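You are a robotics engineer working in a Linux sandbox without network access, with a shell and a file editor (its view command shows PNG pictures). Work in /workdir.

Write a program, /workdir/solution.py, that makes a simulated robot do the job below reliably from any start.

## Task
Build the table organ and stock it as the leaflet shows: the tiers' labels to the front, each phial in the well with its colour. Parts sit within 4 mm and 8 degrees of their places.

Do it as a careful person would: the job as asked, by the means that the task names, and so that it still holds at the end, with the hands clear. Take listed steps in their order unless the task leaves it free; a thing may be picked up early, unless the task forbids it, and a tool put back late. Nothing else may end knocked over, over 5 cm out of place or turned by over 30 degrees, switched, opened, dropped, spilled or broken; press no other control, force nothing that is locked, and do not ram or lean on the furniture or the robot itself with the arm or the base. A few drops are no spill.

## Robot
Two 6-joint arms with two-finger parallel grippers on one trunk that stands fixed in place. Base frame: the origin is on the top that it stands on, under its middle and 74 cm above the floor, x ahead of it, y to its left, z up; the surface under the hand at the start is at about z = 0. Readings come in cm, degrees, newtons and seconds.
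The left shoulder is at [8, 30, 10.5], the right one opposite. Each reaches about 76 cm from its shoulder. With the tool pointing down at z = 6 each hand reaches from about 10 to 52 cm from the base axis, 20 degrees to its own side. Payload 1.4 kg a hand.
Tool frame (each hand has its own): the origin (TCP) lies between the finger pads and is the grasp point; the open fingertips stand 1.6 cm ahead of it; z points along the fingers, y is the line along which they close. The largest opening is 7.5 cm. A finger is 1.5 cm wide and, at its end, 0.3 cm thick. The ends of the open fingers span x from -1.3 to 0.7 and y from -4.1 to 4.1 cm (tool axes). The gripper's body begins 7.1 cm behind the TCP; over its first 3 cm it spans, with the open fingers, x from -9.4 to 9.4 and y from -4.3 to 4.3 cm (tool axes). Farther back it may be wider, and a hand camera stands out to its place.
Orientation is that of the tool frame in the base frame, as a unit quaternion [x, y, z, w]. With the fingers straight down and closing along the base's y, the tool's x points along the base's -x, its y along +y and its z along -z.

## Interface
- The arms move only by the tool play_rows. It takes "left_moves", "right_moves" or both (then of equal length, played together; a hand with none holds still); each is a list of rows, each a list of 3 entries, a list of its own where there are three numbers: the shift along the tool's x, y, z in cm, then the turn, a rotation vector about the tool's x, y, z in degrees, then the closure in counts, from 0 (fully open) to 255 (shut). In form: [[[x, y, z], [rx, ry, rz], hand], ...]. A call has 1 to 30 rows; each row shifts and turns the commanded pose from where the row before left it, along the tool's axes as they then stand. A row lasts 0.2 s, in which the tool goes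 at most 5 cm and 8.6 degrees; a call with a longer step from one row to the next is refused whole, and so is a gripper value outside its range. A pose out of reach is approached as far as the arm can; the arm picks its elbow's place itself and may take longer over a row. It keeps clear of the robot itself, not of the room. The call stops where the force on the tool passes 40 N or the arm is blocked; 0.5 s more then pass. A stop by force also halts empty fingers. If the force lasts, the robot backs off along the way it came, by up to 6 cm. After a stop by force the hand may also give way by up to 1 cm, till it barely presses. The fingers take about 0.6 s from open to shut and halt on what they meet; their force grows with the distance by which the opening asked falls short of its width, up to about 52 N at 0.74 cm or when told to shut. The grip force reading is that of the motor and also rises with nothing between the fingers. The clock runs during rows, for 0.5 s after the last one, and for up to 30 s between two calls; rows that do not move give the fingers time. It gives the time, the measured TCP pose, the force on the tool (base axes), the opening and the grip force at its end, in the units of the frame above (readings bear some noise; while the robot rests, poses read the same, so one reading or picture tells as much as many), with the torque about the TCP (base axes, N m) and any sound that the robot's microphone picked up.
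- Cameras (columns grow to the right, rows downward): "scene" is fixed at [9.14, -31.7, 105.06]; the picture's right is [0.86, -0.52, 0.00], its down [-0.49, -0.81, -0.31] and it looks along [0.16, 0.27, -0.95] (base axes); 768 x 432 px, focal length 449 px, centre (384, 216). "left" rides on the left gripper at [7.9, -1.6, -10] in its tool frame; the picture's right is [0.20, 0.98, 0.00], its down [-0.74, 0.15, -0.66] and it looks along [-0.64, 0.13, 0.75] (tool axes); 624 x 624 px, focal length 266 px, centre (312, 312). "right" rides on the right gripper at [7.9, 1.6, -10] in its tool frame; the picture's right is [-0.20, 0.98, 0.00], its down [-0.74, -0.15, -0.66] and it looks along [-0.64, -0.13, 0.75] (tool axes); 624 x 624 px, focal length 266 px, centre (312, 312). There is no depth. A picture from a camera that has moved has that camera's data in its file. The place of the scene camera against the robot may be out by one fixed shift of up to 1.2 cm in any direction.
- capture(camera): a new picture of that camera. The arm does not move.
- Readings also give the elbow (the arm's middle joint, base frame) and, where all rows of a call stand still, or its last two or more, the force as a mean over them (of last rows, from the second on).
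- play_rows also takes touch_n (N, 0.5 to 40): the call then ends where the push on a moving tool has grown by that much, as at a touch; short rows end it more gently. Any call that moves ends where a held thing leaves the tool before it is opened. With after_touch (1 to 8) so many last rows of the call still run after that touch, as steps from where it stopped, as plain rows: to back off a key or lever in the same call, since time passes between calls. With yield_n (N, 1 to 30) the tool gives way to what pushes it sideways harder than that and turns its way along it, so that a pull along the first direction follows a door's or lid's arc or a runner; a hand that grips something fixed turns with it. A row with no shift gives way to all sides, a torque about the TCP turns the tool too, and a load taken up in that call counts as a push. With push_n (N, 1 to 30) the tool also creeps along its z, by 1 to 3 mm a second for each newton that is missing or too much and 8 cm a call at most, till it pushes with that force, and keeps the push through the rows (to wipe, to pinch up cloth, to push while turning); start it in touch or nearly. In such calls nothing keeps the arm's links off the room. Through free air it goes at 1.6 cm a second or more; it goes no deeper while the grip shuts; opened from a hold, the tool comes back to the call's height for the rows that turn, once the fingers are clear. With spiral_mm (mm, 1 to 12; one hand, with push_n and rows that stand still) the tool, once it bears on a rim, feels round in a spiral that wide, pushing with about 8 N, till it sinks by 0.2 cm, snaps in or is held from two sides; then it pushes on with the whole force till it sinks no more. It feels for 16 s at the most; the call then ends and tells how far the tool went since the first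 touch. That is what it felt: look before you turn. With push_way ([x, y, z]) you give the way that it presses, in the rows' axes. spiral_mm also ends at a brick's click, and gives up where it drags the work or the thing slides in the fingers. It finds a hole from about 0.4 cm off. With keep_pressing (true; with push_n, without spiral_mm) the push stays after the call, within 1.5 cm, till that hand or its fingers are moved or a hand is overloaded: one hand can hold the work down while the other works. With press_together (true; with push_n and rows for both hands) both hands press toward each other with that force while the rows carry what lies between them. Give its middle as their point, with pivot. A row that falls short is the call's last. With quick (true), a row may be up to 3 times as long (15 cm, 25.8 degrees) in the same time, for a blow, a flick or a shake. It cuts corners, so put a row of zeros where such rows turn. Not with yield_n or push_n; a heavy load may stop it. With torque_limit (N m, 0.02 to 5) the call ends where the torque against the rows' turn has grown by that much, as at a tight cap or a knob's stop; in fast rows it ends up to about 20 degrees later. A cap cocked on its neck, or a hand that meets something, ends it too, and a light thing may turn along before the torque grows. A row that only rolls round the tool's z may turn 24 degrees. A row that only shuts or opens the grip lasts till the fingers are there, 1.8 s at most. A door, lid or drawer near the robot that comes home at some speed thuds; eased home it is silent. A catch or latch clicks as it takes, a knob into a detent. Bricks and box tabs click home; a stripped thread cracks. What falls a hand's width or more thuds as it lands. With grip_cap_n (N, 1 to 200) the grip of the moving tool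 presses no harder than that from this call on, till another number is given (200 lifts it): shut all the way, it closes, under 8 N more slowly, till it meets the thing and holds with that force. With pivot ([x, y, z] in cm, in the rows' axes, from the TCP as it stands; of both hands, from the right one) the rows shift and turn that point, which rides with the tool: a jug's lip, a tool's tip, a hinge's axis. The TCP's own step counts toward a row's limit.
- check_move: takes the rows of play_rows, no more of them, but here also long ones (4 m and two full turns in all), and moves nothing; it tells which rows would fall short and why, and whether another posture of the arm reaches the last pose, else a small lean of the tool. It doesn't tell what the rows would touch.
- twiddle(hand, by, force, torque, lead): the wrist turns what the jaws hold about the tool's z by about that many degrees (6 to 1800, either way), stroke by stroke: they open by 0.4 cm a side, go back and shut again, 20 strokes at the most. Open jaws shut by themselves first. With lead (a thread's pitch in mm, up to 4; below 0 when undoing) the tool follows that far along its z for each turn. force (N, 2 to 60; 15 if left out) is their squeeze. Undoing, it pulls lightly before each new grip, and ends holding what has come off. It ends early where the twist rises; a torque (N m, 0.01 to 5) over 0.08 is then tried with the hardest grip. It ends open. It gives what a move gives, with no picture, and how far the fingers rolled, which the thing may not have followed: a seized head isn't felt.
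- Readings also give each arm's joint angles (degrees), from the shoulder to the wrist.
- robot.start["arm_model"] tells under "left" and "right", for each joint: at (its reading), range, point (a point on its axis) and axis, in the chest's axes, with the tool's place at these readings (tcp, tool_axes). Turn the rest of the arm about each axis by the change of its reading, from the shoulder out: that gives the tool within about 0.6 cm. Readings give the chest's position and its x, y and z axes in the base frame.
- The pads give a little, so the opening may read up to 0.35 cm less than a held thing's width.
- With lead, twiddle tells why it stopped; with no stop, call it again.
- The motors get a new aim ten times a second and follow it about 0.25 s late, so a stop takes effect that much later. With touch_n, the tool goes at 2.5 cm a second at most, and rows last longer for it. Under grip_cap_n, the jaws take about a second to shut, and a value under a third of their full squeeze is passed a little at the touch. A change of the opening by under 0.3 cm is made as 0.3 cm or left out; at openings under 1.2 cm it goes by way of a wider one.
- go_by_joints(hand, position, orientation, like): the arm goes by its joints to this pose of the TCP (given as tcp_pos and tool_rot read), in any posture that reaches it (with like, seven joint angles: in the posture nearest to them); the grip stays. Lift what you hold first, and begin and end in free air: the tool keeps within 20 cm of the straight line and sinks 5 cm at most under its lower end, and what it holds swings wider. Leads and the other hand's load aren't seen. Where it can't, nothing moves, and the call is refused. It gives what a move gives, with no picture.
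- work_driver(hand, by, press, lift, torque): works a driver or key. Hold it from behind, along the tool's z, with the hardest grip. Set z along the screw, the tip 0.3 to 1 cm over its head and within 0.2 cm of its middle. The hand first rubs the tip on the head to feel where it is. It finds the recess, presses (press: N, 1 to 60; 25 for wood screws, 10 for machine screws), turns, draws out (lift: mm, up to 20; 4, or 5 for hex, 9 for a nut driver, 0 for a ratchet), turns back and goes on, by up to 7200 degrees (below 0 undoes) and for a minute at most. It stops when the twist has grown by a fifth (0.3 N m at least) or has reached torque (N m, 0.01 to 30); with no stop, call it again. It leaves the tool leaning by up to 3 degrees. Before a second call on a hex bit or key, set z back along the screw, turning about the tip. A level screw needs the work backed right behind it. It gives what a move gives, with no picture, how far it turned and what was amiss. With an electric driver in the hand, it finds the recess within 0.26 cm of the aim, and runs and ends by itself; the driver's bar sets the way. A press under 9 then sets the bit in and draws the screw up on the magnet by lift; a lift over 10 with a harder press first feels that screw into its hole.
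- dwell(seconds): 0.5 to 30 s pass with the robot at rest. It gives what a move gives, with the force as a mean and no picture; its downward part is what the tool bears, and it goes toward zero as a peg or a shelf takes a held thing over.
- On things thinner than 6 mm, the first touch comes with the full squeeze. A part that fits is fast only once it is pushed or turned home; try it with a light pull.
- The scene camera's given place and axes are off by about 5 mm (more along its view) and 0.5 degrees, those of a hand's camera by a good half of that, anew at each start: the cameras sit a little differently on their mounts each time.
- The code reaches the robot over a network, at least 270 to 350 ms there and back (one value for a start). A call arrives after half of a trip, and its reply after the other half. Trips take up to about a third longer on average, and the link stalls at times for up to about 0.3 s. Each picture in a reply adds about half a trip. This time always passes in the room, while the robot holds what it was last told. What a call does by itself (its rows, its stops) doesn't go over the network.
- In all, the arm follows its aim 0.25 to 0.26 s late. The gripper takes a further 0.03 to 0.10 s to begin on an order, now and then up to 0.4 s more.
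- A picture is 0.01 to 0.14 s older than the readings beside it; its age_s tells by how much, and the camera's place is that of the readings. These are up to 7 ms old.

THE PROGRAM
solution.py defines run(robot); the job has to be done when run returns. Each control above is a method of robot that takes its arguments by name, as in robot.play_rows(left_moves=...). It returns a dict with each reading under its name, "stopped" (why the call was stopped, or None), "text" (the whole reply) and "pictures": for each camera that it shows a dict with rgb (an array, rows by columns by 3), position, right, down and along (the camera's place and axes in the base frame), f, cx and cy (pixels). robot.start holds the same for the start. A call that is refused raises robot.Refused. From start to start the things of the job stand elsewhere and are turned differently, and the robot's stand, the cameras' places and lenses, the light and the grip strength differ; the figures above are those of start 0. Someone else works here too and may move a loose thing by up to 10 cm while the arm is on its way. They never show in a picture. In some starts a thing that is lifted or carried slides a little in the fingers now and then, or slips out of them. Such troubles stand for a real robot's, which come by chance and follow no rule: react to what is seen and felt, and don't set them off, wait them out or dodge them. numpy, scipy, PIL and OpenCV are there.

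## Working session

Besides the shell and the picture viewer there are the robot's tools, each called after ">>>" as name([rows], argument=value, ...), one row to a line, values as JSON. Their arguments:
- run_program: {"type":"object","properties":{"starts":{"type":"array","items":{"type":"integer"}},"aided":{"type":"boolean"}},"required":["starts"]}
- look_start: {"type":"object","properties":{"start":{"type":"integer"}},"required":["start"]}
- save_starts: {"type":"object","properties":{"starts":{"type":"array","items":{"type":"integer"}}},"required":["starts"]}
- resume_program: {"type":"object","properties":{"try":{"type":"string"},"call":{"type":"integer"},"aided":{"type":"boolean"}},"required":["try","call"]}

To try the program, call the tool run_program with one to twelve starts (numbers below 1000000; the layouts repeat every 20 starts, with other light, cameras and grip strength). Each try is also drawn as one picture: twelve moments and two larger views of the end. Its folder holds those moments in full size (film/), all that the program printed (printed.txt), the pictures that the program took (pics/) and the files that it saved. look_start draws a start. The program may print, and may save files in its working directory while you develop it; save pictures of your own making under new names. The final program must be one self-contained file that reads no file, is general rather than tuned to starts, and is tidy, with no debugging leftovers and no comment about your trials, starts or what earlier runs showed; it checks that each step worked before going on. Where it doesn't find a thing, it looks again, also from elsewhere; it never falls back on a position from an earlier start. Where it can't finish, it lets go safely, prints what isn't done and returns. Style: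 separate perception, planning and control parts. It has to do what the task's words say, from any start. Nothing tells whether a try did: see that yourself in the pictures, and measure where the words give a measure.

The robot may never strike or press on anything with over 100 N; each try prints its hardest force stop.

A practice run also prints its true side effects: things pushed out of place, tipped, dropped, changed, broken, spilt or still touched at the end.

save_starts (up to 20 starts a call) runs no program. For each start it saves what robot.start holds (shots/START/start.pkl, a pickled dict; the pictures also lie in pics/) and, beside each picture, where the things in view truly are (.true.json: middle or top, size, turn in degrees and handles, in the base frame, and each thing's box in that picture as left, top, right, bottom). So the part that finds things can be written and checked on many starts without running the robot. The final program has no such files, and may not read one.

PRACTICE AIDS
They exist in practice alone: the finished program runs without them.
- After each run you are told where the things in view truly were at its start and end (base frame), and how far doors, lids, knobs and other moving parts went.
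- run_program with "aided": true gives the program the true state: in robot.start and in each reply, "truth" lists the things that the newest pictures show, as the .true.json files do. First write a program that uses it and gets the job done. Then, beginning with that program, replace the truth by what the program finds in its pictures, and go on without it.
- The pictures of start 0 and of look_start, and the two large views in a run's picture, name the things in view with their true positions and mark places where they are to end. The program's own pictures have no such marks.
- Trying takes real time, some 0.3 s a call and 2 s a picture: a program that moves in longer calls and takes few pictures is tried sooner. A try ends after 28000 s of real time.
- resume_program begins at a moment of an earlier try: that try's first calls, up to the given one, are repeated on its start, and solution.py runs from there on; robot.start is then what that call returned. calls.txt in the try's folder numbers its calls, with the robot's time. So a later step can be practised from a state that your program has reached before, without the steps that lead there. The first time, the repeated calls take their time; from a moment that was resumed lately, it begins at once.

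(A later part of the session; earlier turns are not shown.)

```bash
cd /workdir && cat src/f_control.py
```

```text
# ======================================================================================
# Control
# ======================================================================================

class Trouble(Exception):
    """A step didn't work out; the job looks again and tries anew."""


class Driver:
    """Moves the arms and takes the pictures."""

    def __init__(self, robot, world):
        self.robot, self.world = robot, world
        self.closure = {arm: 0 for arm in world.arms}
        self.aimed = {arm: arm.reading for arm in world.arms}   # what the commands would give in free air
        self.held_width = {}
        self.last_picture = None

    def send(self, arm, rows, **options):
        try:
            reply = self.robot.play_rows(**{arm.name + "_moves": rows}, **options)
        except self.robot.Refused as refusal:
            raise Trouble(f"a move was refused: {refusal}") from None
        for each in self.world.arms:
            each.read(reply)
        record(reply, arm, rows, options)  #DEV
        return reply["stopped"]

    def play(self, arm, readings, **options):
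        """Leads the tool through these poses, given as they would read. Returns whether it touched."""
        poses = np.concatenate([arm.reading[None], readings])
        steps = twist_between(np.eye(4), inverse(poses[:-1]) @ poses[1:])
        rows = [[step[:3].tolist(), np.degrees(step[3:]).tolist(), self.closure[arm]] for step in steps]
        stopped = None
        while rows and not stopped:
            stopped, rows = self.send(arm, rows[:30], **options), rows[30:]
        self.aimed[arm] = arm.reading if stopped else self.aimed[arm] @ inverse(poses[0]) @ poses[-1]
        if arm.load and stopped and "left the tool" in stopped:
            self.send(arm, [[[0, 0, 0], [0, 0, 0], self.closure[arm]]] * 4)
        for each in self.world.arms:
            if each.load and each.width < 0.5 * self.held_width[each]:
                name = each.load.name
                self.world.lose(each.load)
                raise Trouble(f"the {name} slipped out of the hand")
        if stopped and "touch_n" not in options:
            raise Trouble(stopped)
        return bool(stopped)

    def open_to(self, arm, opening):
        """Sets the opening that the fingers take with the next move."""
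        self.closure[arm] = round(255 * (1 - opening / OPEN))

    def work_fingers(self, arm, opening, squeeze=200):
        self.open_to(arm, opening)
        self.send(arm, [[[0, 0, 0], [0, 0, 0], self.closure[arm]]] * 2, grip_cap_n=squeeze)
        self.held_width[arm] = arm.width

    def glide(self, arm, tool, step=1.0, **options):
        """Goes straight to a true tool pose, by so many cm a row; a push that is on adds to it."""
        return self.play(arm, straight(arm.reading, arm.reading_for(tool), step), **options)

    def lead(self, arm, tools, step, **options):
        """Leads the command through these true tool poses, whether or not the hand follows; no push is left over."""
        stops = [self.aimed[arm], *arm.reading_for(np.array(tools))]
        path = np.concatenate([straight(start, end, step) for start, end in zip(stops, stops[1:])])
        return self.play(arm, arm.reading @ inverse(stops[0]) @ path, **options)

    def feel(self, arm, tool, step=0.1, within=0.08):
        """Creeps toward a true tool pose, with a few light pushes where something is in the way.

        Returns how far it has remained short.
        """
        way, pushed = unit(twist_between(arm.tool(), tool)[:3]), 0
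        for _ in range(3):
            touched = self.glide(arm, tool, step, touch_n=8)
            short = twist_between(arm.tool(), tool)[:3] @ way
            pushed = short if touched else pushed + short
            if not touched and short < within:
                break
            log("    push", touched, twist_between(arm.tool(), tool)[:3], arm.force)  #DEV
            if not touched and pushed > 0.6:
                break
        return short

    def balls_of(self, arm):
        """Balls that stand for the hand and its load."""
        balls = hand_balls(max(arm.width, OPEN * (1 - self.closure[arm] / 255)), arm.sign)
        if arm.load:
            hull = arm.load.shape.hull
            balls = np.vstack([balls, np.c_[carry(arm.load.local, hull[:, :3]), hull[:, 3]]])
        return balls

    def roomiest(self, arm, tools, gap):
        """The first of these tool poses that is in easy reach and has this gap all round, or None."""
        joints = arm.joints_for(tools)
        gaps = arm_gap(arm, space_for(self.world, arm), joints, tools, self.balls_of(arm))
        return next(iter(tools[(arm.linkage.margin(joints) > 3) & (gaps > gap)]), None)

    def travel(self, arm, tool):
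        """Goes to a true tool pose along a clear path."""
        goal = arm.joints_for(tool)
        if arm.linkage.margin(goal) < -4:
            raise Trouble("a pose is out of reach")
        for room in (2.5, 2.5, 2.5, 1.5, 1):
            path = plan_path(arm, space_for(self.world, arm), goal, self.balls_of(arm), room)
            if path is not None:
                break
        else:
            raise Trouble("there is no clear path")
        tools = arm.linkage.forward(path)
        steps = twist_between(tools[:-1], tools[1:])
        effort = np.maximum(length(steps[:, :3]) / 4.0, np.degrees(length(steps[:, 3:])) / 7.0)
        effort = np.r_[0, np.cumsum(effort + 1e-6)]
        time = np.linspace(0, 1, int(1.6 * effort[-1]) + 4)[1:]
        gone = effort[-1] * (3 * time ** 2 - 2 * time ** 3)
        readings = arm.linkage.forward(np.transpose([np.interp(gone, effort, angles) for angles in path.T]))
        dev_drop(self, arm, readings)  #DEV
        self.play(arm, readings)
        if length(twist_between(arm.reading, self.aimed[arm]) / spread(2.5, 10)) > 1:
            log("BLOCKED", twist_between(arm.reading, self.aimed[arm]) * [1, 1, 1, 57, 57, 57], arm.force)  #DEV
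            self.lead(arm, [arm.tool()], 2)
            raise Trouble("something is in the way")
        self.aimed[arm] = arm.reading

    def rise(self, arm):
        """Takes the hand up from between the things, as far as there is room."""
        higher = self.roomiest(arm, shift(z=[9, 7, 5, 3]) @ arm.tool() @ shift(z=-2), 0.5)
        if higher is not None:
            self.travel(arm, higher)

    def park(self, arm):
        if length(twist_between(arm.tool(), park_pose(arm)) / spread(3, 10)) > 1:
            self.travel(arm, park_pose(arm))

    def settle(self, arm, tool, keys=np.zeros((1, 3)), within=0.06, tries=4):
        """Corrects till the key points (tool frame) are where this tool pose puts them.

        Returns False if something holds the hand off.
        """
        before = np.inf
        for _ in range(tries):
            now = arm.tool()
            miss, twist = carry(tool, keys) - carry(now, keys), twist_between(now, tool)
            if length(miss * [1, 1, 0.4]).max() < within and np.degrees(length(twist[3:])) < 1:
                break
            if length(twist[:3]) > max(0.35, 0.7 * before):
                log("    held off", twist[:3], arm.force)  #DEV
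                return False
            before = length(twist[:3])
            self.glide(arm, nudge(now, 0.8 * twist))
        return True

    def look(self, arm):
        """Takes a picture and lets the world learn from it."""
        picture = Picture(self.robot.capture(camera=arm.name)["pictures"][arm.name]["rgb"], arm)
        before = arm.camera()  #DEV
        if self.world["plinth"].local is None:
            anchor(self.world, picture)
        else:
            self.world.observe(picture)
        if self.world["board"].local is not None:
            picture.over_board = inverse(self.world["board"].pose) @ picture.camera
            self.last_picture = picture
        record_look(self, picture, before)  #DEV
        return picture


class Scout:
    """Looks round the table for the things, and for those that have gone from their places."""

    # Tool point, heading and tilt for the right arm; the left one takes their mirror images.
    OVERVIEWS = (((28, -14, 23), 20, 22), ((29, -7, 23), 45, 28), ((25, -24, 21), 0, 19), ((30, -36, 23), 0, 22))
    ROUNDS = 14

    def __init__(self, driver):
        self.driver, self.world = driver, driver.world
        self.album = []         # the pictures taken since a thing was last moved
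        self.surveyed = False

    def look(self, arm):
        """Returns the things that the picture bore out."""
        picture = self.driver.look(arm)
        if picture.matched:
            self.album = self.album[-7:] + [picture]
        return picture.matched

    def search(self, tumbled, rating=FOUND, radius=np.inf):
        for picture in self.album:
            picture.camera, picture.explained = self.world["board"].pose @ picture.over_board, {}
        for thing in sorted(self.world.missing(), key=lambda each: not each.missed):
            locate(self.world, thing, self.album, tumbled or thing.fell_at is not None, rating, radius)

    def survey(self, start):
        """Looks over the whole table, with one arm after the other."""
        driver, world = self.driver, self.world
        for arm in world.arms:
            if arm.tool()[Z, 3] < 18:
                world.sight_fingers(Picture(start["pictures"][arm.name]["rgb"], arm))
                driver.glide(arm, tool_pose((36, -30 * arm.sign, 22), 0, 20), 2.5)
        for arm, rating in zip(world.arms[::-1], (FOUND + 0.2, FOUND)):
            driver.park(arm.other)
            for (x, y, z), heading, tilt in self.OVERVIEWS:
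                driver.travel(arm, tool_pose((x, y * arm.sign, z), heading * arm.sign, tilt))
                self.look(arm)
            driver.park(arm)
            if self.album:
                self.search(False, rating)
        if len(self.album) < 5:
            raise Trouble("the plinth isn't to be seen")
        self.surveyed = True

    def view(self, points, floor, normals=None):
        """Looks at the points, with the hand above the floor; returns the things that the picture bore out."""
        found = plan_view(self.world, self.world.arms, points, floor, normals)
        if not found:
            return {}
        arm, tool = found
        self.driver.park(arm.other)
        self.driver.open_to(arm, OPEN)
        self.driver.travel(arm, tool)
        return self.look(arm)

    def view_from_above(self, points, thing):
        """Looks down on the points, high enough to pass over this thing and over the missing parts."""
        parts = [thing, *(each for each in self.world.missing() if each.shape is not LEAFLET)]
        tallest = max(part.shape.corners[:, Z].max() for part in parts)
        return self.view(points, np.clip(tallest + 3.5, 11, 18.5), np.array([0, 0, 1]))

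    def sweep(self, thing, radius):
        """Looks where the thing may be and where the album shows least."""
        grid = np.stack(np.meshgrid(np.arange(12.0, 62, 2), np.arange(-64.0, 65, 2), 3.5), -1).reshape(-1, 3)
        grid, centre = grid[in_work_area(grid)], thing.last_place
        if centre is None:
            centre, radius = carry(self.world["board"].pose, BOARD.middle[None])[0], radius + 30
        weights = np.exp(-2 * (length(grid - centre * [1, 1, 0]) / radius) ** 4)
        for picture in self.album:
            weights[self.world.visible(picture, grid) & (length(grid - picture.camera[:3, 3]) < 40)] *= 0.3
        self.view_from_above(grid[RANDOM.choice(len(grid), 150, p=weights / weights.sum())], thing)

    def confirm(self, thing):
        """Has a close look at a thing that has been found after a fall."""
        if thing in self.view_from_above(carry(thing.pose, thing.shape.points[::5]), thing) or thing.false_alarms > 1:
            thing.fell_at = None
        else:
            log("NOT CONFIRMED", thing.name)  #DEV
            thing.missed = True

    def find_missing(self):
        """Looks, and looks again from elsewhere and farther afield, till every thing is known."""
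        for turn_number in range(self.ROUNDS + 1):
            for thing in self.world.known():
                if thing.fell_at is not None and not thing.missed:
                    self.confirm(thing)
            missing = self.world.missing()
            if not missing:
                return
            log("MISSING", [thing.name for thing in missing])  #DEV
            if turn_number < self.ROUNDS:
                self.sweep(missing[turn_number % len(missing)], 11 + 2 * turn_number)
                if len(self.album) > 1:
                    self.search(turn_number % 3 == 2, radius=20 + 5 * turn_number)
        raise Trouble(f"the {missing[0].name} isn't to be found")

    def read_label(self, tier):
        """Looks at the tier's long faces till it is clear which has the label."""
        for _ in range(4):
            if tier.label_votes:
                return
            faces = [carry(tier.pose, label_line(face, 0.5)[::3]) for face in (-1, 1)]
            normals = np.repeat([-tier.pose[:3, X], tier.pose[:3, X]], len(faces[0]), 0)
            self.view(np.vstack(faces), 8, normals)
        if not tier.label_votes:
            raise Trouble(f"the label of the {tier.name} isn't to be seen")


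def push_out(driver, shove):
    """Shoves a part with the fingertips; it has to be looked for afterwards."""
    thing, arm, touch, way, poses = shove
    back = shift(*-0.5 * way)
    driver.park(arm.other)
    driver.open_to(arm, 0)
    driver.travel(arm, shift(z=4) @ back @ touch)
    driver.look(arm)
    touch = thing.pose @ inverse(poses[0]) @ touch
    if driver.world.missing() or length(touch[:3, 3] - shove.touch[:3, 3]) > 1:
        raise Trouble(f"the {thing.name} isn't where it was")
    driver.settle(arm, shift(z=3) @ back @ touch, within=0.1)
    if driver.feel(arm, back @ touch, 0.4, 0.15) < 0.3:
        driver.glide(arm, shift(*(len(poses) - 1) * way) @ touch, 0.3, touch_n=10)
        thing.local = poses[int(np.clip(twist_between(touch, arm.tool())[:3] @ way + 0.5, 0, len(poses) - 1))]
    driver.lead(arm, shift(z=[0.3, 4]) @ back @ arm.tool(), 0.5)
    driver.rise(arm)
    driver.world.lose(thing)


class Pickup:
    """Takes a part up for a move."""

    def __init__(self, driver, move):
        self.driver, self.world, self.move = driver, driver.world, move
        self.thing, self.arm, self.grip = move.thing, move.arm, move.grip

    def aim(self, share):
        """The tool's pose when it has this share of its last stretch still to go."""
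        return self.thing.pose @ self.grip.pose @ shift(*share * np.array(self.grip.away))

    def look(self):
        self.driver.look(self.arm)
        if self.world.missing():
            raise Trouble(f"the {self.world.missing()[0].name} isn't where it was")
        if length(twist_between(self.thing.pose, self.move.start.pose) / spread(1.5, 15)) > 1:
            raise Trouble(f"the {self.thing.name} doesn't lie as it seemed to")

    def close_in(self):
        driver, arm = self.driver, self.arm
        driver.glide(arm, self.aim(0.55), 0.6, touch_n=8)
        self.look()
        if not (driver.settle(arm, self.aim(0.5), within=0.1) and driver.feel(arm, self.aim(0), 0.4, 0.25) < 0.45
                and driver.settle(arm, self.aim(0), within=0.08)):
            raise Trouble(f"something keeps the hand from the {self.thing.name}")
        self.look()
        log("  before grip", twist_between(arm.tool(), self.aim(0))[:3])  #DEV
        driver.work_fingers(arm, 0, self.thing.shape.squeeze)
        log("  width", arm.width, self.grip.width)  #DEV
        if abs(arm.width - self.grip.width) > 0.4:
            driver.work_fingers(arm, self.grip.opening)
            self.thing.missed = True
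            raise Trouble(f"the fingers didn't get the {self.thing.name} right")

    def run(self):
        driver, arm, thing, start = self.driver, self.arm, self.thing, self.move.start
        thing.local = nearest_twin(thing.shape, thing.pose, start.pose)
        driver.park(arm.other)
        driver.open_to(arm, self.grip.opening)
        outlook = driver.roomiest(arm, shift(z=[6, 4, 6, 4]) @ self.aim(1) @ shift(z=[-3, -3, 0, 0]), 1.5)
        if outlook is not None:
            driver.travel(arm, outlook)
            self.look()
        driver.travel(arm, self.aim(1))
        self.look()
        retreat = arm.tool()
        try:
            self.close_in()
        except Trouble:
            driver.lead(arm, [retreat], 0.4)
            raise
        self.world.attach(thing, arm, inverse(self.grip.pose))
        gripped, lifted = thing.local, shift(*start.lift) @ arm.tool()
        driver.glide(arm, shift(z=min(start.depth + 1.5, start.lift[Z])) @ arm.tool(), 0.4)
        driver.glide(arm, lifted, 0.6)
        self.world.loosen(thing, spread((0.05, 0.02, 0.05), (0.3, 1, 0.3)))
        driver.look(arm)
        miss = twist_between(inverse(self.grip.pose), thing.local)  #DEV
        log("  in hand", miss[:3], np.degrees(miss[3:]), arm.width)  #DEV
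        if length(twist_between(inverse(gripped), inverse(thing.local)) / spread(0.9, 12)) > 1:
            raise Trouble(f"the {thing.name} has slid in the fingers")


class Delivery:
    """Brings the held part to the end of its move, feels it into place and lets it go."""

    # Where to try, in turn; and how a touch may shift the part in the grip.
    PECKS = ((0, 0, 0), (0, 0, 0), (0.13, 0, -0.05), (-0.13, 0, 0.05), (0, 0.13, 0), (0, -0.13, 0))
    TOUCHED = spread((0.05, 0.02, 0.05), (0.3, 2, 0.3))

    def __init__(self, driver, move):
        self.driver, self.world, self.move = driver, driver.world, move
        self.thing, self.arm, self.shape, self.depth = move.thing, move.arm, move.thing.shape, move.end.depth
        self.eyes = [move.arm]

    def seat(self):
        pose = seat_of(self.world.layout(), self.thing.name).pose if self.move.final else self.move.end.pose
        return nearest_twin(self.shape, pose, self.move.end.pose)

    def aim(self, offset):
        """The tool's pose that brings the part this far off its seat."""
        return offset @ self.seat() @ inverse(self.thing.local)

    def over_rim(self, pose, aside):
        """The tool's pose for a pose of the way in; a level hand takes the way that leans from it."""
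        level = self.aim(shift())[Z, Z] > -0.3
        upright = nearest_twin(self.shape, self.seat(), turn(Z, 180 * level))
        return self.aim(shift(*aside) @ shift(z=self.depth) @ upright @ pose @ inverse(upright))

    def heights(self):
        return (carry(self.thing.pose, self.shape.keys) - carry(self.seat(), self.shape.keys))[:, Z]

    def report(self, text):  #DEV
        miss = carry(self.thing.pose, self.shape.keys) - carry(self.seat(), self.shape.keys)  #DEV
        log(" ", text, miss.ravel(), np.degrees(twist_between(self.aim(np.eye(4)), self.arm.tool())[3:]), self.arm.force)  #DEV

    def look(self):
        """Returns whether the part was seen where it is believed to be."""
        return any([self.thing in self.driver.look(arm).matched for arm in self.eyes])

    def look_after_touch(self, hard):
        """A touch may have shifted the part in the grip, its carriers in their seats, and the whole organ."""
        world = self.world
        world.loosen(self.thing, self.TOUCHED)
        if self.move.final:
            organ = [world["plinth"], *(thing for thing in world.known() if thing.seated)]
            world.jolt(organ, spread((1, 1, 0), (0, 0, 4)) * (0.15 if hard else 0.02))
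            for name in CARRIERS[self.thing.name]:
                world.loosen(world[name], spread((0.02, 0.02, 0), (0.05 + 0.3 * self.shape.delicate, 0.05, 0.05)))
        self.look()

    def check(self):
        """Looks whether the part and its seat are as they should be, with the other camera if need be."""
        world, thing = self.world, self.thing
        held = thing.local
        if not self.look() or length(twist_between(inverse(held), inverse(thing.local)) / spread(0.6, 6)) > 1:
            self.call_observer()
            world.loosen(thing, SLID)
            self.look()
        if self.move.final and any(world[name].missed for name in CARRIERS[thing.name]):
            raise Trouble(f"the seat of the {thing.name} isn't where it was")
        if not can_deliver(world, self.move._replace(end=self.move.end._replace(pose=self.seat()))):
            raise Trouble(f"the {thing.name} can't be put in as it is held now")

    def call_observer(self):
        """Brings the other hand's camera up to watch."""
        points = carry(self.thing.pose, self.shape.points[::8])
        found = len(self.eyes) == 1 and plan_view(self.world, [self.arm.other], points, 10, busy=[self.aim(shift())])
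        if found:
            self.driver.open_to(self.arm.other, OPEN)
            self.driver.travel(*found)
            self.eyes.insert(0, self.arm.other)

    def line_up(self, tool):
        """Returns whether the part could be brought to where this tool pose puts it."""
        lined_up = self.driver.settle(self.arm, tool, carry(self.thing.local, self.shape.keys), 0.06, 5)
        if lined_up:
            self.driver.aimed[self.arm] = self.arm.reading
        return lined_up

    def enter(self, way, aside):
        """One try to get the part past the rim of its seat. Returns whether it is."""
        driver, arm = self.driver, self.arm
        tools = self.over_rim(way, aside)
        if not self.line_up(tools[0]):
            return False
        self.report(f"hover {aside}")  #DEV
        if not self.depth:
            return True
        if self.shape.delicate:
            # A slanting hand lets the far end ride up, so that end is led a little lower.
            slant = np.cross([0, 0, 1], self.aim(shift())[:3, Z])
            tools[1:-1] = nudge(tools[1:-1], np.r_[0, 0, 0, 0.008 * slant])
            free = not driver.lead(arm, tools[1:], 0.12, touch_n=10)
        else:
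            free = all(driver.feel(arm, tool) < 0.45 for tool in tools[1:])
        self.report("entry")  #DEV
        self.look_after_touch(not free)
        self.report("entered")  #DEV
        return self.heights().max() < self.depth - (0.55 if self.shape.delicate else 0.2)

    def lower(self):
        """Takes the part down the rest of the way. Returns whether it is down."""
        ledge, aside = self.shape.ledge * bool(self.depth), np.zeros(2)
        for _ in range(3 if ledge else 1):
            if ledge:
                over_ledge = self.aim(shift(*aside, ledge + 0.35))
                self.driver.lead(self.arm, [over_ledge], 0.15)
                if not self.line_up(over_ledge):
                    return False
                self.report("ledge")  #DEV
            free = self.driver.feel(self.arm, self.aim(shift(*aside, -0.05))) < 0.45
            self.look_after_touch(not free)
            self.report("down")  #DEV
            heights = self.heights()
            if heights.max() < np.clip(self.depth / 2, 0.35, 0.6):
                return True
            ends = carry(self.seat(), self.shape.keys)[:, :2]
            aside = aside + 0.1 * unit(ends[heights.argmin()] - ends[heights.argmax()])
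        return False

    def draw_out(self, seated):
        """Draws the part straight up till it is clear of the rim, with the tool as it would be in the seat."""
        above, rise = (self.arm.tool() - seated)[Z, 3], max(self.depth + 0.7 - self.heights().min(), 0.4)
        self.driver.lead(self.arm, shift(z=above + np.array([0.3, rise])) @ seated, 0.3)

    def run(self):
        driver, arm, thing, move = self.driver, self.arm, self.thing, self.move
        way = self.shape.way_in if self.depth else shift(z=[0.35])
        driver.travel(arm, self.aim(shift(*move.end.lift)))
        self.world.loosen(thing, spread((0.03, 0.01, 0.03), (0.2, 0.5, 0.2)))
        self.check()
        loops = globals().get('DEV_LOOP', 0) * (self.depth > 0)  #DEV
        if loops: self.PECKS = ((0, 0, 0),) * loops + self.PECKS  #DEV
        for attempt, aside in enumerate(self.PECKS if self.depth else self.PECKS[:2]):
            if loops and 'DEV_WAYS' in globals(): way = DEV_WAYS[attempt % len(DEV_WAYS)]; log("VARIANT", attempt % len(DEV_WAYS))  #DEV
            if loops and attempt == loops: raise SystemExit  #DEV
            driver.glide(arm, shift(z=0.3) @ self.over_rim(way[0], aside), 0.5)
            if attempt or self.shape.delicate and self.depth:
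                self.call_observer()
            self.check()
            seated = self.aim(shift())
            if attempt < loops: log("RESULT", self.enter(way, aside) and self.lower()); self.draw_out(seated); self.check(); continue  #DEV
            if self.enter(way, aside) and self.lower():
                break
            self.draw_out(seated)
            self.check()
        else:
            raise Trouble(f"the {thing.name} doesn't go in")
        self.world.detach(thing, spread((0.12, 0.12, 0.06), 1.2))
        driver.work_fingers(arm, move.grip.opening)
        driver.glide(arm, arm.tool() @ shift(*move.grip.away), 0.6)
        self.look()
        if move.final:  #DEV
            miss = twist_between(self.seat(), thing.pose)  #DEV
            log("  placed", miss[:3], np.degrees(miss[3:]))  #DEV
        if loops: raise SystemExit  #DEV
```

```bash
cd /workdir && cat src/a_geometry.py src/b_models.py src/z_kit.py
```

```text
"""Builds the table organ and stocks it as the leaflet shows.

The hand cameras find the parts by their edges and colours. One Kalman filter tracks the
parts together with the errors of the two arms. A planner picks grips and paths that are
clear, and each part is seated by touch and looked at afterwards.
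Lengths are in cm, poses are 4 x 4 matrices in the base frame.
"""
from collections import namedtuple
from contextlib import suppress
from functools import cached_property, lru_cache, partial
from itertools import product, zip_longest

import cv2
import numpy as np
from scipy.optimize import linear_sum_assignment
from scipy.spatial.transform import Rotation

RANDOM = np.random.default_rng(1)

# ======================================================================================
# Geometry
# ======================================================================================

X, Y, Z = 0, 1, 2
POINT_DOWN = np.diag([-1.0, 1.0, -1.0, 1.0])


def shift(x=0.0, y=0.0, z=0.0):
    """Translation; like all helpers here, it takes arrays as well."""
    offset = np.stack(np.broadcast_arrays(x, y, z), -1)
    pose = np.tile(np.eye(4), offset.shape[:-1] + (1, 1))
    pose[..., :3, 3] = offset
    return pose


def turn(axis, degrees):
    angle = np.radians(degrees)
    i, j = (axis + 1) % 3, (axis + 2) % 3
    pose = np.tile(np.eye(4), np.shape(angle) + (1, 1))
    pose[..., i, i] = pose[..., j, j] = np.cos(angle)
    pose[..., j, i] = np.sin(angle)
    pose[..., i, j] = -np.sin(angle)
    return pose


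def frame(rotation, position):
    pose = np.eye(4)
    pose[:3, :3] = Rotation.from_matrix(rotation).as_matrix()
    pose[:3, 3] = position
    return pose


def inverse(pose):
    back = pose.copy()
    back[..., :3, :3] = pose[..., :3, :3].swapaxes(-1, -2)
    back[..., :3, 3:] = -back[..., :3, :3] @ pose[..., :3, 3:]
    return back


def carry(pose, points):
    return points @ pose[..., :3, :3].swapaxes(-1, -2) + pose[..., None, :3, 3]


def nudge(pose, twist):
    """Shifts a pose and turns it about its own origin; the twist is in the outer axes."""
    twist = np.asarray(twist, float)
    rotation = Rotation.from_rotvec(twist[..., 3:].reshape(-1, 3)).as_matrix()
    rotation = rotation.reshape(twist.shape[:-1] + (3, 3)) @ pose[..., :3, :3]
    moved = np.tile(np.eye(4), rotation.shape[:-2] + (1, 1))
    moved[..., :3, :3] = rotation
    moved[..., :3, 3] = pose[..., :3, 3] + twist[..., :3]
    return moved


def twist_between(start, end):
    rotation = end[..., :3, :3] @ start[..., :3, :3].swapaxes(-1, -2)
    angle = Rotation.from_matrix(rotation.reshape(-1, 3, 3)).as_rotvec()
    offset = end[..., :3, 3] - start[..., :3, 3]
    return np.concatenate([offset, angle.reshape(offset.shape)], -1)


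def straight(start, end, step):
    """Poses along the straight way from start to end, at most so many cm and a few degrees apart."""
    twist = twist_between(start, end)
    count = 1 + int(max(length(twist[:3]) / step, length(twist[3:]) / min(step / 6, 0.07)))
    return nudge(start, np.arange(1, count + 1)[:, None] / count * twist)


def spread(cm, degrees):
    """Six standard deviations of a twist."""
    return np.r_[np.broadcast_to(cm, 3), np.radians(np.broadcast_to(degrees, 3))]


def length(vectors):
    return np.linalg.norm(vectors, axis=-1)


def unit(vectors):
    return vectors / (length(vectors)[..., None] + 1e-12)


def tool_pose(point, heading, tilt):
    """The fingers point down at the point, leaning by tilt toward the heading."""
    return shift(*point) @ turn(Z, heading) @ turn(Y, -np.asarray(tilt)) @ POINT_DOWN


# ======================================================================================
# Models of the kit and of the robot
# ======================================================================================

# The tool's pose on the part, the part's width there, the opening to come in with, a cost,
# the way (tool axes) along which the open hand leaves, and whether it is steady enough for seating the part.
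Grip = namedtuple("Grip", "pose width opening cost away steady", defaults=[(0, 0, -5.5), True])


STEP = 0.15     # between the samples on an edge

# Brightness, red over green and blue over green, all as logarithms.
PAINTS = {"wood": (4.75, 0.33, -0.48), "dark wood": (4.5, 0.35, -0.27), "black": (4.0, 0.17, -0.12),
          "white": (5.4, 0.07, -0.11), "yellow": (5.05, 0.17, -0.87), "orange": (4.95, 0.52, -0.6),
          "green": (4.7, -0.4, -0.54), "pink": (5.15, 0.44, 0.03), "purple": (4.85, 0.35, 0.4),
          "brown": (4.6, 0.36, -0.3), "blue": (4.8, -0.22, 0.32), "red": (4.65, 0.9, -0.17)}


class Shape:
    """A part in its own frame: origin at the middle of its foot, front toward -x."""

    def __init__(self, name):
        self.name = name
        self.points = np.zeros((0, 3))      # samples on the edges
        self.tangents = np.zeros((0, 3))
        self.outlines = np.zeros((0, 4))    # samples on round sides: axis point, +-radius
        self.boxes = np.zeros((0, 2, 3))    # solids: low and high corner
        self.drums = np.zeros((0, 5))       # solids: x, y, radius, bottom, top
        self.spots = np.zeros((0, 3))       # points on the faces, with their paints
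        self.paints = []
        self.grips = []
        self.twins = np.eye(4)[None]        # turns that leave the part as it was
        self.rests = [np.eye(4)]            # the ways it can lie on a level top, upright first
        self.stopovers = []                 # ways to set it down while it is being righted
        self.racks = []                     # where the board has a rack for it
        self.keys = np.zeros((1, 3))        # the points that have to meet its seat
        self.way_in = shift(z=[0.35, -0.5])  # poses from the rim of its seat; the first is in free air
        self.ledge = 0                      # how far over its seat a wider piece of it has to pass the rim
        self.round = False
        self.delicate = False               # its seat gives way: no pushing, and the other hand watches
        self.squeeze = 200

    def add_edge(self, points, tangents):
        self.points = np.vstack([self.points, points])
        self.tangents = np.vstack([self.tangents, np.broadcast_to(tangents, points.shape)])

    def line(self, start, end):
        start, way = np.array(start, float), np.subtract(end, start)
        count = max(2, round(length(way) / STEP))
        self.add_edge(start + (np.arange(count)[:, None] + 0.5) / count * way, unit(way))

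    def loop(self, corners):
        for start, end in zip(corners, corners[1:] + corners[:1]):
            self.line(start, end)

    def rectangle(self, xs, ys, z):
        self.loop([(xs[i], ys[j], z) for i, j in ((0, 0), (1, 0), (1, 1), (0, 1))])

    def circle(self, x, y, z, radius):
        angle = np.linspace(0, 2 * np.pi, round(2 * np.pi * radius / STEP), endpoint=False)
        out = np.c_[np.cos(angle), np.sin(angle), 0 * angle]
        self.add_edge([x, y, z] + radius * out, np.cross([0, 0, 1], out))

    def box(self, xs, ys, zs):
        self.boxes = np.vstack([self.boxes, np.sort(np.transpose([xs, ys, zs]), 0)[None]])

    def block(self, xs, ys, zs):
        self.box(xs, ys, zs)
        for z in zs:
            self.rectangle(xs, ys, z)
        for x in xs:
            for y in ys:
                self.line((x, y, zs[0]), (x, y, zs[1]))

    def drum(self, x, y, radius, zs, outlined=False):
        self.drums = np.vstack([self.drums, (x, y, radius, *zs)])
        if outlined:
            heights = np.arange(zs[0] + STEP / 2, zs[1], STEP)
            self.outlines = np.vstack([self.outlines, [(x, y, z, way * radius)
                                                       for way in (-1, 1) for z in heights]])

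    def paint(self, name, xs, ys, zs):
        spots = np.stack(np.meshgrid(xs, ys, zs), -1).reshape(-1, 3)
        self.spots = np.vstack([self.spots, spots])
        self.paints += [name] * len(spots)

    def paint_round(self, name, radius, zs):
        for angle in np.arange(12) * np.pi / 6:
            self.paint(name, radius * np.cos(angle), radius * np.sin(angle), zs)

    def finish(self, *lying, stopovers=()):
        reach = self.drums[:, 2:3]
        corners = np.vstack([self.boxes.reshape(-1, 3), self.points,
                             np.c_[self.drums[:, :2] - reach, self.drums[:, 3]],
                             np.c_[self.drums[:, :2] + reach, self.drums[:, 4]]])
        limits = np.transpose([corners.min(0), corners.max(0)])
        self.corners = np.stack(np.meshgrid(*limits), -1).reshape(-1, 3)
        self.middle = limits.mean(1)
        self.radius = length(self.corners - self.middle).max()
        inner = RANDOM.uniform(*limits.T, (3000, 3))
        self.centre = np.average(inner, 0, (self.distance(inner) < 0) + 1e-9)
        self.core = inner[(self.distance(inner) < -0.3) & (inner[:, Z] > 1.5 * self.round)][:30]   # never in a well
        self.rests += [self.grounded(attitude) for attitude in lying]
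        self.stopovers += [self.grounded(attitude) for attitude in stopovers]
        return self

    def grounded(self, poses):
        """The poses, raised or lowered till the part just touches z = 0."""
        return shift(z=-carry(poses, self.corners)[..., Z].min(-1)) @ poses

    def edges_from(self, eye):
        """Edge samples and their tangents, with the outlines as seen from the eye."""
        toward, radius = eye[:2] - self.outlines[:, :2], self.outlines[:, 3:]
        sine = np.minimum(abs(radius) / length(toward)[:, None], 1)
        toward = unit(toward)
        rim = self.outlines[:, :3].copy()
        rim[:, :2] += abs(radius) * sine * toward
        rim[:, :2] += radius * np.sqrt(1 - sine ** 2) * toward[:, ::-1] * [1, -1]
        return (np.vstack([self.points, rim]),
                np.vstack([self.tangents, np.tile([0, 0, 1.0], (len(rim), 1))]))

    def hides(self, eye, points, skin=0.04):
        """Which of the points lie behind this part as seen from the eye."""
        ray = points - eye
        end = 1 - 0.1 / length(ray)[:, None]
        with np.errstate(all="ignore"):
            low = (self.boxes[:, 0] + skin - eye) / ray[:, None]
            high = (self.boxes[:, 1] - skin - eye) / ray[:, None]
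            enter, leave = np.minimum(low, high).max(2), np.maximum(low, high).min(2)
            hidden = ((enter < leave) & (enter < end) & (leave > 0)).any(1)
            offset = eye[:2] - self.drums[:, :2]
            a, b = (ray[:, :2] ** 2).sum(1)[:, None], ray[:, :2] @ offset.T
            root = np.sqrt(b * b - a * ((offset ** 2).sum(1) - (self.drums[:, 2] - skin) ** 2))
            low = (self.drums[:, 3] + skin - eye[2]) / ray[:, 2:]
            high = (self.drums[:, 4] - skin - eye[2]) / ray[:, 2:]
            enter = np.maximum((-b - root) / a, np.minimum(low, high))
            leave = np.minimum((-b + root) / a, np.maximum(low, high))
            return hidden | ((enter < leave) & (enter < end) & (leave > 0)).any(1)

    def distance(self, points):
        """Signed distance of the points from the solids."""
        x, y, z = np.ascontiguousarray(points.T)
        nearest = np.full(len(points), np.inf)
        outside = [[np.maximum(lo - v, v - hi) for v, lo, hi in zip((x, y, z), *box)]
                   for box in self.boxes]
        outside += [[np.hypot(x - cx, y - cy) - radius, np.maximum(bottom - z, z - top)]
                    for cx, cy, radius, bottom, top in self.drums]
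        for parts in outside:
            away = np.sqrt(sum(np.maximum(part, 0) ** 2 for part in parts))
            nearest = np.minimum(nearest, away + np.minimum(np.maximum.reduce(parts), 0))
        return nearest

    @cached_property
    def hull(self):
        """Balls that stand for the part while it is carried."""
        axes = [np.linspace(lo, hi, int((hi - lo) / 1.5) + 2)
                for lo, hi in zip(self.corners.min(0), self.corners.max(0))]
        inner = np.stack(np.meshgrid(*axes), -1).reshape(-1, 3)
        points = np.vstack([inner[self.distance(inner) < 0.05], self.points[::12]])
        return np.c_[points, np.zeros(len(points))]


BOARD_TOP = 1.2
PLINTH_TOP = 1.59
CHANNEL_X, CHANNEL_Y, CHANNEL_TOP = 2.0, 8.8, 2.76
RING_X, RING_TOP = -9.19, 2.39
STEPS = ((-8.48, 2.38), (-3.57, 4.96), (1.44, 7.57))     # front edge and height
PIN_XS, PIN_HEIGHT = (-6.2, -1.19, 3.82), 1.43
POST_X, POST_TOP, FORK_X, FORK_BOTTOM, SLOT = 6.34, 14.98, 7.41, 12.52, 0.87
COLLAR_BOTTOM = 1.42
TIER_TOP, WELL_FLOOR, WELL_YS = 1.67, 0.5, (5.0, 0.0, -5.0)
RACK_X, SIDE_RACK_YS, CREST_RACK_Y = 1.0, (14.5, 19.0), -14.5
LEAFLET_LEAN = 29.2
FOOT = 0.03     # a part's rounded bottom edge shows this far up


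def board_shape():
    """The work board with its racks, in the frame of the plinth that stands on it."""
    shape = Shape("board")
    shape.rectangle((-12.48, 14.31), (-39.3, 40.9), FOOT)
    shape.box((-12.48, 14.31), (-39.3, 40.9), (-BOARD_TOP, 0))
    for y, gap in zip((*SIDE_RACK_YS, CREST_RACK_Y), (0.74, 0.74, 0.62)):
        for way in (-1, 1):
            ys = (y + way * gap, y + way * (gap + 0.51))
            shape.box((RACK_X - 6, RACK_X + 6), ys, (0, 1.2))
            shape.rectangle((RACK_X - 6, RACK_X + 6), ys, 1.2)
    return shape.finish()


def plinth_shape():
    shape = Shape("plinth")
    shape.block((-11.43, 11.35), (-10.95, 10.95), (FOOT, PLINTH_TOP))
    ends, inner = (CHANNEL_X - 9.1, CHANNEL_X + 9.1), (CHANNEL_X - 8.54, CHANNEL_X + 8.54)
    for y in (-CHANNEL_Y, CHANNEL_Y):
        for z in (PLINTH_TOP, CHANNEL_TOP):
            shape.rectangle(ends, (y - 1.24, y + 1.24), z)
        for way in (-1, 1):
            shape.line((inner[0], y + way * 0.54, 2.58), (inner[1], y + way * 0.54, 2.58))
            shape.box(ends, (y + way * 0.54, y + way * 1.24), (PLINTH_TOP, 2.58))
            shape.box(ends, (y + way * 0.9, y + way * 1.24), (PLINTH_TOP, CHANNEL_TOP))
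        for xs in zip(ends, inner):
            shape.line((xs[1], y - 0.54, 2.72), (xs[1], y + 0.54, 2.72))
            shape.box(xs, (y - 1.24, y + 1.24), (PLINTH_TOP, CHANNEL_TOP))
    for z, radius in ((RING_TOP, 1.56), (RING_TOP, 1.72), (PLINTH_TOP, 1.72)):
        shape.circle(RING_X, 0, z, radius)
    shape.drum(RING_X, 0, 1.71, (PLINTH_TOP, RING_TOP))
    shape.paint("dark wood", (-4, 0, 4, 8), (-5, 0, 5), PLINTH_TOP)
    shape.paint("dark wood", -9.3, (-9, -7, -4, 4, 7, 9), PLINTH_TOP)
    return shape.finish()


def leaflet_shape():
    """The sheet lies in the y-z plane of this frame; its stand is behind it."""
    shape = Shape("leaflet")
    shape.loop([(0, -21.1, 0), (0, 21.1, 0), (0, 21.1, 30.15), (0, -21.1, 30.15)])
    for depth, bottom in ((1, 0), (4, 2), (9, 5), (14, 7.6)):
        shape.box((0, depth), (-21.1, 21.1), (bottom, 30.15 - 0.5 * bottom))
    shape.paint("white", -0.05, np.linspace(-19, 19, 9), (0.5, 29.7))
    shape.paint("white", -0.05, (-20.6, 20.6), np.linspace(3, 27, 6))
    shape.rests = [shift(z=0.2) @ turn(Y, LEAFLET_LEAN)]
    return shape.finish()


def side_shape():
    shape = Shape("side")
    fronts = [x for x, _ in STEPS] + [POST_X]
    slot = (FORK_X - SLOT / 2, FORK_X + SLOT / 2)
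    profile = [(-8.48, FOOT)]
    for (x, z), back, pin in zip(STEPS, fronts[1:], PIN_XS):
        profile += [(x, z), (back, z)]
        shape.box((x, 8.48), (-0.485, 0.485), (0, z))
        shape.drum(pin, 0, 0.345, (z, z + 1.2), outlined=True)
        for height, radius in ((0, 0.345), (1.28, 0.345), (PIN_HEIGHT, 0.2)):
            shape.circle(pin, 0, z + height, radius)
        shape.paint("wood", (x + 1.2, x + 3.6), (-0.5, 0.5), (z - 0.7, z / 2 + 0.6))
        shape.paint("wood", (x + 0.8, x + 4), 0, z)
        shape.paint("wood", x, 0, z - 0.6)
    profile += [(POST_X, POST_TOP), (slot[0], POST_TOP), (slot[0], FORK_BOTTOM),
                (slot[1], FORK_BOTTOM), (slot[1], POST_TOP), (8.48, POST_TOP), (8.48, FOOT)]
    for y in (-0.485, 0.485):
        shape.loop([(x, y, z) for x, z in profile])
    for x, z in profile:
        shape.line((x, -0.45, z), (x, 0.45, z))
    shape.box((POST_X, 8.48), (-0.485, 0.485), (0, FORK_BOTTOM))
    for xs in ((POST_X, slot[0]), (slot[1], 8.48)):
        shape.box(xs, (-0.485, 0.485), (0, POST_TOP))
    shape.paint("wood", FORK_X, (-0.5, 0.5), (3, 6, 9, 11.5))
    shape.paint("wood", POST_X, 0, (9.5, 12))
    shape.keys = np.array([(-8.5, 0, 0), (8.5, 0, 0)])
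    shape.racks = [shift(RACK_X, y) @ turn(Z, way) for y in SIDE_RACK_YS for way in (0, 180)]
    # The channel's ends have no lead-in: the heel goes in first and slides back to the wall.
    x, z, pitch = np.transpose([(-0.35, 0.35, 3), (-0.35, -0.5, 3), (0.2, -0.5, 3), (0.2, -0.5, 0)])
    shape.way_in = shift(8.5 + x, 0, z) @ turn(Y, pitch) @ shift(-8.5)
    # By the top step; by the post from the front or from behind; across the post when it lies flat.
    for x, z, heading, cost in ((2.9, 5.7, 0, 0), (3.4, 6.1, 0, 0.3), (FORK_X, 11.8, 0, 4), (FORK_X, 11.8, 180, 4)):
        for tilt in range(25 if z < 7 else 15, 61, 5):
            shape.grips.append(Grip(tool_pose((x, 0, z), heading, tilt), 0.94, 2.6, cost + abs(tilt - 35) / 20))
    for heading in (-90, 90):
        for tilt in (-45, -52, -60):
            tips = tool_pose((FORK_X, 0, 10.9), heading, tilt)
            shape.grips.append(Grip(tips @ shift(z=-1.75), 2.1, 3.8, 8, (0, 0, -3.5)))
    return shape.finish(turn(X, 90), turn(X, -90))


def crest_shape():
    shape = Shape("crest")
    shape.block((-0.363, 0.363), (-10.34, 10.34), (0.08, 4.35))
    for way in (-1, 1):
        shape.block((-0.67, 0.67), (way * 7.57, way * 8.12), (COLLAR_BOTTOM, 4.36))
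    shape.paint("dark wood", (-0.38, 0.38), (-9.4, -6.8, 6.8, 9.4), (1.8, 3.2))
    shape.paint("dark wood", (-0.38, 0.38), (-4, 0, 4), 3.9)
    shape.paint("dark wood", 0, np.linspace(-6, 6, 5), 4.3)
    shape.twins = turn(Z, np.array([0, 180]))
    shape.racks = [shift(RACK_X, CREST_RACK_Y) @ turn(Z, 90)]
    shape.delicate = True
    # Leaning forward, it dips its front edge into the forks, bears on their front prongs and slides down them.
    lean, gap, dip = np.transpose([(25, 0.6, 0), (25, 0.3, 0.52), (25, -0.3, 0.52), (25, -1.3, 0.37),
                                   (12, -1.3, 0.42), (8, -1.1, 0.8), (0, -0.3, 0.95)])
    shape.way_in = shift(-SLOT / 2) @ turn(Y, -lean) @ shift(gap + 0.363, 0, -dip)
    shape.ledge = POST_TOP - FORK_BOTTOM - COLLAR_BOTTOM
    shape.keys = np.array([(0, -CHANNEL_Y, 0), (0, CHANNEL_Y, 0)])
    for y, z, cost in ((0, 3.4, 0), (1.5, 3.3, 0.6), (-3, 3.3, 1.5)):
        for tilt in range(10, 61, 5):
            pose = tool_pose((0, y, z), 90, tilt)
            shape.grips.append(Grip(pose, 0.72, 2.6, cost + abs(tilt - 30) / 20, 3.4 * pose[Z, :3]))
    # By its top and bottom edges when it lies flat, as deep as there is room under it.
    for y, heading, tilt in product(range(-6, 7, 3), (-90, 90), (10, 25, 40)):
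        for depth, cost in ((0.05, 13), (0.3, 8), (0.8, 6))[:3 if abs(y) < 6 else 1]:
            tips = shift(depth, y, 2.2) @ turn(Y, -90) @ tool_pose((0, 0, 0), heading, tilt)
            shape.grips.append(Grip(tips @ shift(z=-1.55), 4.3, 5.8, cost + abs(y) / 2, (0, 0, -3.5)))
    return shape.finish(turn(Y, 90))


def tier_shape():
    shape = Shape("tier")
    shape.block((-2.3, 2.3), (-10, 10), (FOOT, TIER_TOP))
    for y in (-CHANNEL_Y, CHANNEL_Y):
        shape.circle(0, y, TIER_TOP, 0.4)
    for y in WELL_YS:
        shape.circle(0, y, TIER_TOP, 1.4)
    shape.paint("own", (-1.6, 0, 1.6), (-7.4, -2.5, 2.5, 7.4), TIER_TOP)
    shape.paint("own", (-1.5, 1.5), (-9.3, 9.3), (0, TIER_TOP))
    shape.paint("own", (-2.3, 2.3), (-9, 9), 0.8)
    shape.keys = np.array([(0, -CHANNEL_Y, 0), (0, CHANNEL_Y, 0)])
    # A finger in each of two wells; one in the middle well and one on the front; right across.
    for x, y, headings, width, opening, cost in (
            (0, -2.5, (0, 180), 2.1, 3.9, 0), (0, 2.5, (0, 180), 2.1, 3.9, 0),
            (-1.75, 0, (-90, 90), 0.8, 2.6, 1.5), (0, 0, (-90, 90), 4.55, 6.0, 0)):
        for heading in headings:
            for tilt in (10, 15, 20, 25, 30):
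                tips = tool_pose((x, y, WELL_FLOOR + 0.42), heading, tilt)
                shape.grips.append(Grip(tips @ shift(0.05, 0, -1.55), width, opening,
                                        cost + abs(tilt - 20) / 15, (0, 0, -3.5)))
    # After a fall, from any face; with the slanting grips it is turned over by way of standing on its end.
    places = ((6.5, -30), (6.5, -22), (6.5, 30), (6.5, 38), (6.5, 45), (2.5, 20), (-2.5, 20), (-7, 20))
    for roll, way, (y, tilt) in product((0, 90, 180, 270), (-1, 1), places):
        tips = shift(z=TIER_TOP / 2) @ turn(Y, roll) @ tool_pose((0, y * way, 0.1), -90 * way * np.sign(tilt), tilt)
        width = TIER_TOP if roll % 180 else 4.55
        shape.grips.append(Grip(tips @ shift(z=-1.55), width, width + 1.6, 8, steady=False))
    return shape.finish(turn(Y, 90), turn(Y, 180), turn(Y, 270), stopovers=[turn(X, 90), turn(X, -90)])


def round_grips(shape, heights, width):
    """Grips at each lean, from straight above to that for a piece that lies on its side."""
    shape.round, shape.squeeze = True, 35
    shape.twins = turn(Z, np.arange(0, 360, 10))
    for height, cost in heights:
        for tilt in [*range(15, 66, 5), *range(80, 131, 10), -60, -70, -80]:
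            pose = tool_pose((0, 0, height), 0, tilt) @ shift(z=-0.4 if 0 < tilt < 55 else -0.75)
            shape.grips.append(Grip(pose, width, width + 1.55, cost + min(abs(tilt - 30), 40) / 20))


def phial_shape():
    shape = Shape("phial")
    shape.drum(0, 0, 1.35, (0.13, 3.61), outlined=True)
    shape.drum(0, 0, 1.05, (4.29, 5.92), outlined=True)
    shape.drum(0, 0, 1.05, (3.4, 4.5))
    for z, radius in ((0.13, 1.35), (1.27, 1.35), (4.29, 1.05), (5.92, 1.05)):
        shape.circle(0, 0, z, radius)
    shape.paint("own", (-0.45, 0, 0.45), (-0.45, 0, 0.45), 5.95)
    shape.paint_round("own", 1.06, 5.1)
    shape.paint_round("black", 1.36, 0.65)
    round_grips(shape, ((2.9, 0), (3.2, 0.3)), 2.65)
    return shape.finish(turn(Y, 90), stopovers=[turn(Y, 90)])


def pot_shape():
    shape = Shape("pot")
    shape.drum(0, 0, 1.4, (0, 3.39), outlined=True)
    for z, radius in ((FOOT, 1.4), (3.39, 1.4), (3.39, 1.15)):
        shape.circle(0, 0, z, radius)
    shape.drum(0, 0, 0.6, (3.39, 6.1))
    shape.paint_round("white", 1.43, (0.9, 2.5))
    shape.paint_round("black", 0.88, 3.4)
    shape.paint_round("white", 0.58, (4.5, 5.5))
    shape.paint("white", (-0.2, 0.2), (-0.2, 0.2), 6.1)
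    shape.paint("white", (-0.6, 0.6), (-0.6, 0.6), -0.01)
    round_grips(shape, ((2.4, 0), (2.7, 0.3)), 2.7)
    return shape.finish(turn(Y, 90), stopovers=[turn(Y, 90)])


BOARD, PLINTH, LEAFLET = board_shape(), plinth_shape(), leaflet_shape()
SIDE, CREST, TIER, PHIAL, POT = side_shape(), crest_shape(), tier_shape(), phial_shape(), pot_shape()

# Cuts through a finger: z, near and far x, thickness (tool axes).
FINGER = ((1.55, 0.8, -0.55, 0.3), (0.8, 0.8, -1.2, 0.33), (0, 0.8, -1.8, 0.42),
          (-0.7, 0.8, -2.35, 0.55), (-1.4, 0.8, -2.9, 0.7), (-2.5, 0.7, -3.8, 1.25),
          (-3.8, 0.6, -5.5, 1.85), (-4.5, 0.6, -7.3, 2.2), (-5.1, 0.5, -9.3, 2.5), (-6.3, 0.5, -9.3, 2.5))


def hand_balls(opening, sign):
    """Balls (centre, radius) that stand for the hand; sign is -1 for the left one."""
    balls = []
    for z, near, far, thickness in FINGER:
        for x in np.linspace(near, far, round((near - far) / (1 - z / 6)) + 1):
            for y in (opening / 2, opening / 2 + thickness):
                balls += [(x, y, z, 0), (x, -y, z, 0)]
    for x in np.linspace(-8.7, -0.9, 6):
        balls += [(x, y, -7.3, 0.9) for y in np.linspace(-3.6, 3.6, 5)]
    balls += [(x, y, -9.4, 2.2) for x in (-7.6, -4.8, -2) for y in (-2.5, 0, 2.5)]
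    balls += [(-4.4, 0, -17.5, 9), (8.73, 1.7 * sign, -11.2, 2.3)]
    balls += [(x, 0.2 * x * sign, -12, 1.3) for x in (2, 4, 6)]
    return np.array(balls)


def finger_outline(opening):
    """The edges of the open fingers that the hand's camera sees."""
    shape = Shape("fingers")
    near = ((0.81, 0.1, 1.55), (0.81, 0.65, -1.36), (0.51, 2.5, -5.14), (0.51, 2.5, -6.3))
    far = ((0.81, 0, 1.55), (-0.53, 0, 1.55), (-2.19, 0, -0.5), (-3.22, 0, -2.1), (-4.34, 0, -3.7))
    for way in (-1, 1):
        for chain in (near, far):
            chain = (np.array(chain) + [0, opening / 2, 0]) * [1, way, 1]
            for start, end in zip(chain, chain[1:]):
                shape.line(start, end)
    return shape.finish()


def fixture_shape():
    """The camera pole between the arms, and the arms' feet."""
    shape = Shape("fixtures")
    shape.drum(2, 0, 5, (0, 60))
    for y in (-30, 30):
        shape.drum(6, y, 6, (0, 15))
    return shape.finish()


def hand_shape(sway):
    """The other hand, with room for it to sway."""
    shape = Shape("hand")
    shape.box((-10, 1), (-6.5, 6.5), (-7, 1.6))
    shape.box((-14 - sway, 11 + sway), (-6 - sway, 6 + sway), (-27, -7 + sway))
    return shape.finish()


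FIXTURES, IDLE_HAND, BUSY_HAND = fixture_shape(), hand_shape(0), hand_shape(2.5)


class Linkage:
    """One arm's kinematics. The left arm (sign -1) is the mirror image of the right one."""

    UPPER, FORE, BEND, WRIST = 26.4, 25.22, -13.76, 7.4
    SHOULDER, HAND = np.array([2.0, 10.5]), np.array([4.4, 0.0, 16.65])
    LOW = np.array([-110, -80, 28, -87, 12, -117])
    HIGH = np.array([110, 110, 160, 87, 168, 117])

    def __init__(self, sign):
        self.sign = sign
        self.foot = np.array([6.0, -30.0 * sign, 0.0])

    def links(self, joints):
        """Shoulder, elbow, pitch joint and wrist as (reach, height), and the last link's angle."""
        angles = np.cumsum(joints[..., 1:4], -1) + [0, self.BEND, 0]
        steps = np.stack([np.sin(np.radians(angles)), np.cos(np.radians(angles))], -1)
        steps = steps * [[self.UPPER], [self.FORE], [self.WRIST]]
        steps = np.concatenate([0 * steps[..., :1, :] + self.SHOULDER, steps], -2)
        return np.cumsum(steps, -2), angles[..., 2]

    def forward(self, joints):
        points, pitch = self.links(joints)
        return (shift(*self.foot) @ turn(Z, self.sign * joints[..., 0])
                @ shift(points[..., 3, 0], 0, points[..., 3, 1]) @ turn(Y, pitch)
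                @ turn(X, self.sign * (joints[..., 4] - 90))
                @ turn(Z, self.sign * joints[..., 5]) @ shift(*self.HAND))

    def backward(self, tool):
        """Joint angles for a tool pose; out of reach, the elbow comes out below its range."""
        wrist = tool[..., :3, 3] - tool[..., :3, :3] @ self.HAND - self.foot
        swing = np.degrees(np.arctan2(wrist[..., Y], wrist[..., X]))
        axes = turn(Z, -swing) @ tool
        pitch = np.arctan2(axes[..., 0, 2], axes[..., 2, 2]) % (2 * np.pi)
        yaw = -np.degrees(np.arcsin(np.clip(axes[..., 1, 2], -1, 1)))
        roll = np.degrees(np.arctan2(axes[..., 1, 0], axes[..., 1, 1]))
        out = length(wrist[..., :2]) - self.WRIST * np.sin(pitch) - self.SHOULDER[0]
        up = wrist[..., Z] - self.WRIST * np.cos(pitch) - self.SHOULDER[1]
        cosine = (out ** 2 + up ** 2 - self.UPPER ** 2 - self.FORE ** 2) / (2 * self.UPPER * self.FORE)
        fold = np.arccos(np.clip(cosine, -1, 1))
        lean = np.degrees(np.arctan2(out, up) - np.arctan2(
            self.FORE * np.sin(fold), self.UPPER + self.FORE * np.cos(fold)))
        elbow = np.degrees(fold) - self.BEND
        return np.stack([self.sign * swing, lean, elbow, np.degrees(pitch) - lean - elbow,
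                         90 + self.sign * yaw, self.sign * roll], -1)

    def margin(self, joints):
        """Degrees left to the nearest end of a joint's useful range, or till the wrist is over the foot."""
        reach = self.links(joints)[0][..., 3, 0]
        return np.minimum(np.minimum(joints - self.LOW, self.HIGH - joints).min(-1), 2 * (reach - 5))

    def gravity_levers(self, joints):
        """How far the hand's weight sinks per turn of each joint, in units of 30 cm a radian."""
        probes = joints[..., None, :] + np.vstack([np.zeros(6), np.eye(6)])
        height = (self.forward(probes) @ [-4, 0, -11, 1])[..., Z]
        return np.degrees(height[..., :1] - height[..., 1:]) / 30


ROWS = {"head tier": ("yellow", "orange", "green"),     # from the top down, and from left to right
        "heart tier": ("pink", "purple", "white"),
        "base tier": ("brown", "blue", "red")}
SIDE_NAMES = ("right side", "left side")
WELLS = {colour + " phial": (tier, y) for tier, row in ROWS.items() for colour, y in zip(row[::-1], WELL_YS[::-1])}
STEPS_OF_JOB = [*SIDE_NAMES, "crest", *ROWS, *WELLS, "pot"]
KIT = {"plinth": PLINTH, "board": BOARD, "leaflet": LEAFLET, **dict.fromkeys(ROWS, TIER),
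       **dict.fromkeys(WELLS, PHIAL), **dict.fromkeys(SIDE_NAMES, SIDE), "crest": CREST, "pot": POT}
COLOURS = {**dict(zip(ROWS, ("yellow", "pink", "brown"))), **{name: name.split()[0] for name in WELLS}}
CARRIERS = {**dict.fromkeys((*SIDE_NAMES, "pot"), ("plinth",)), **dict.fromkeys(("crest", *ROWS), SIDE_NAMES),
            **{name: (tier,) for name, (tier, _) in WELLS.items()}}
```

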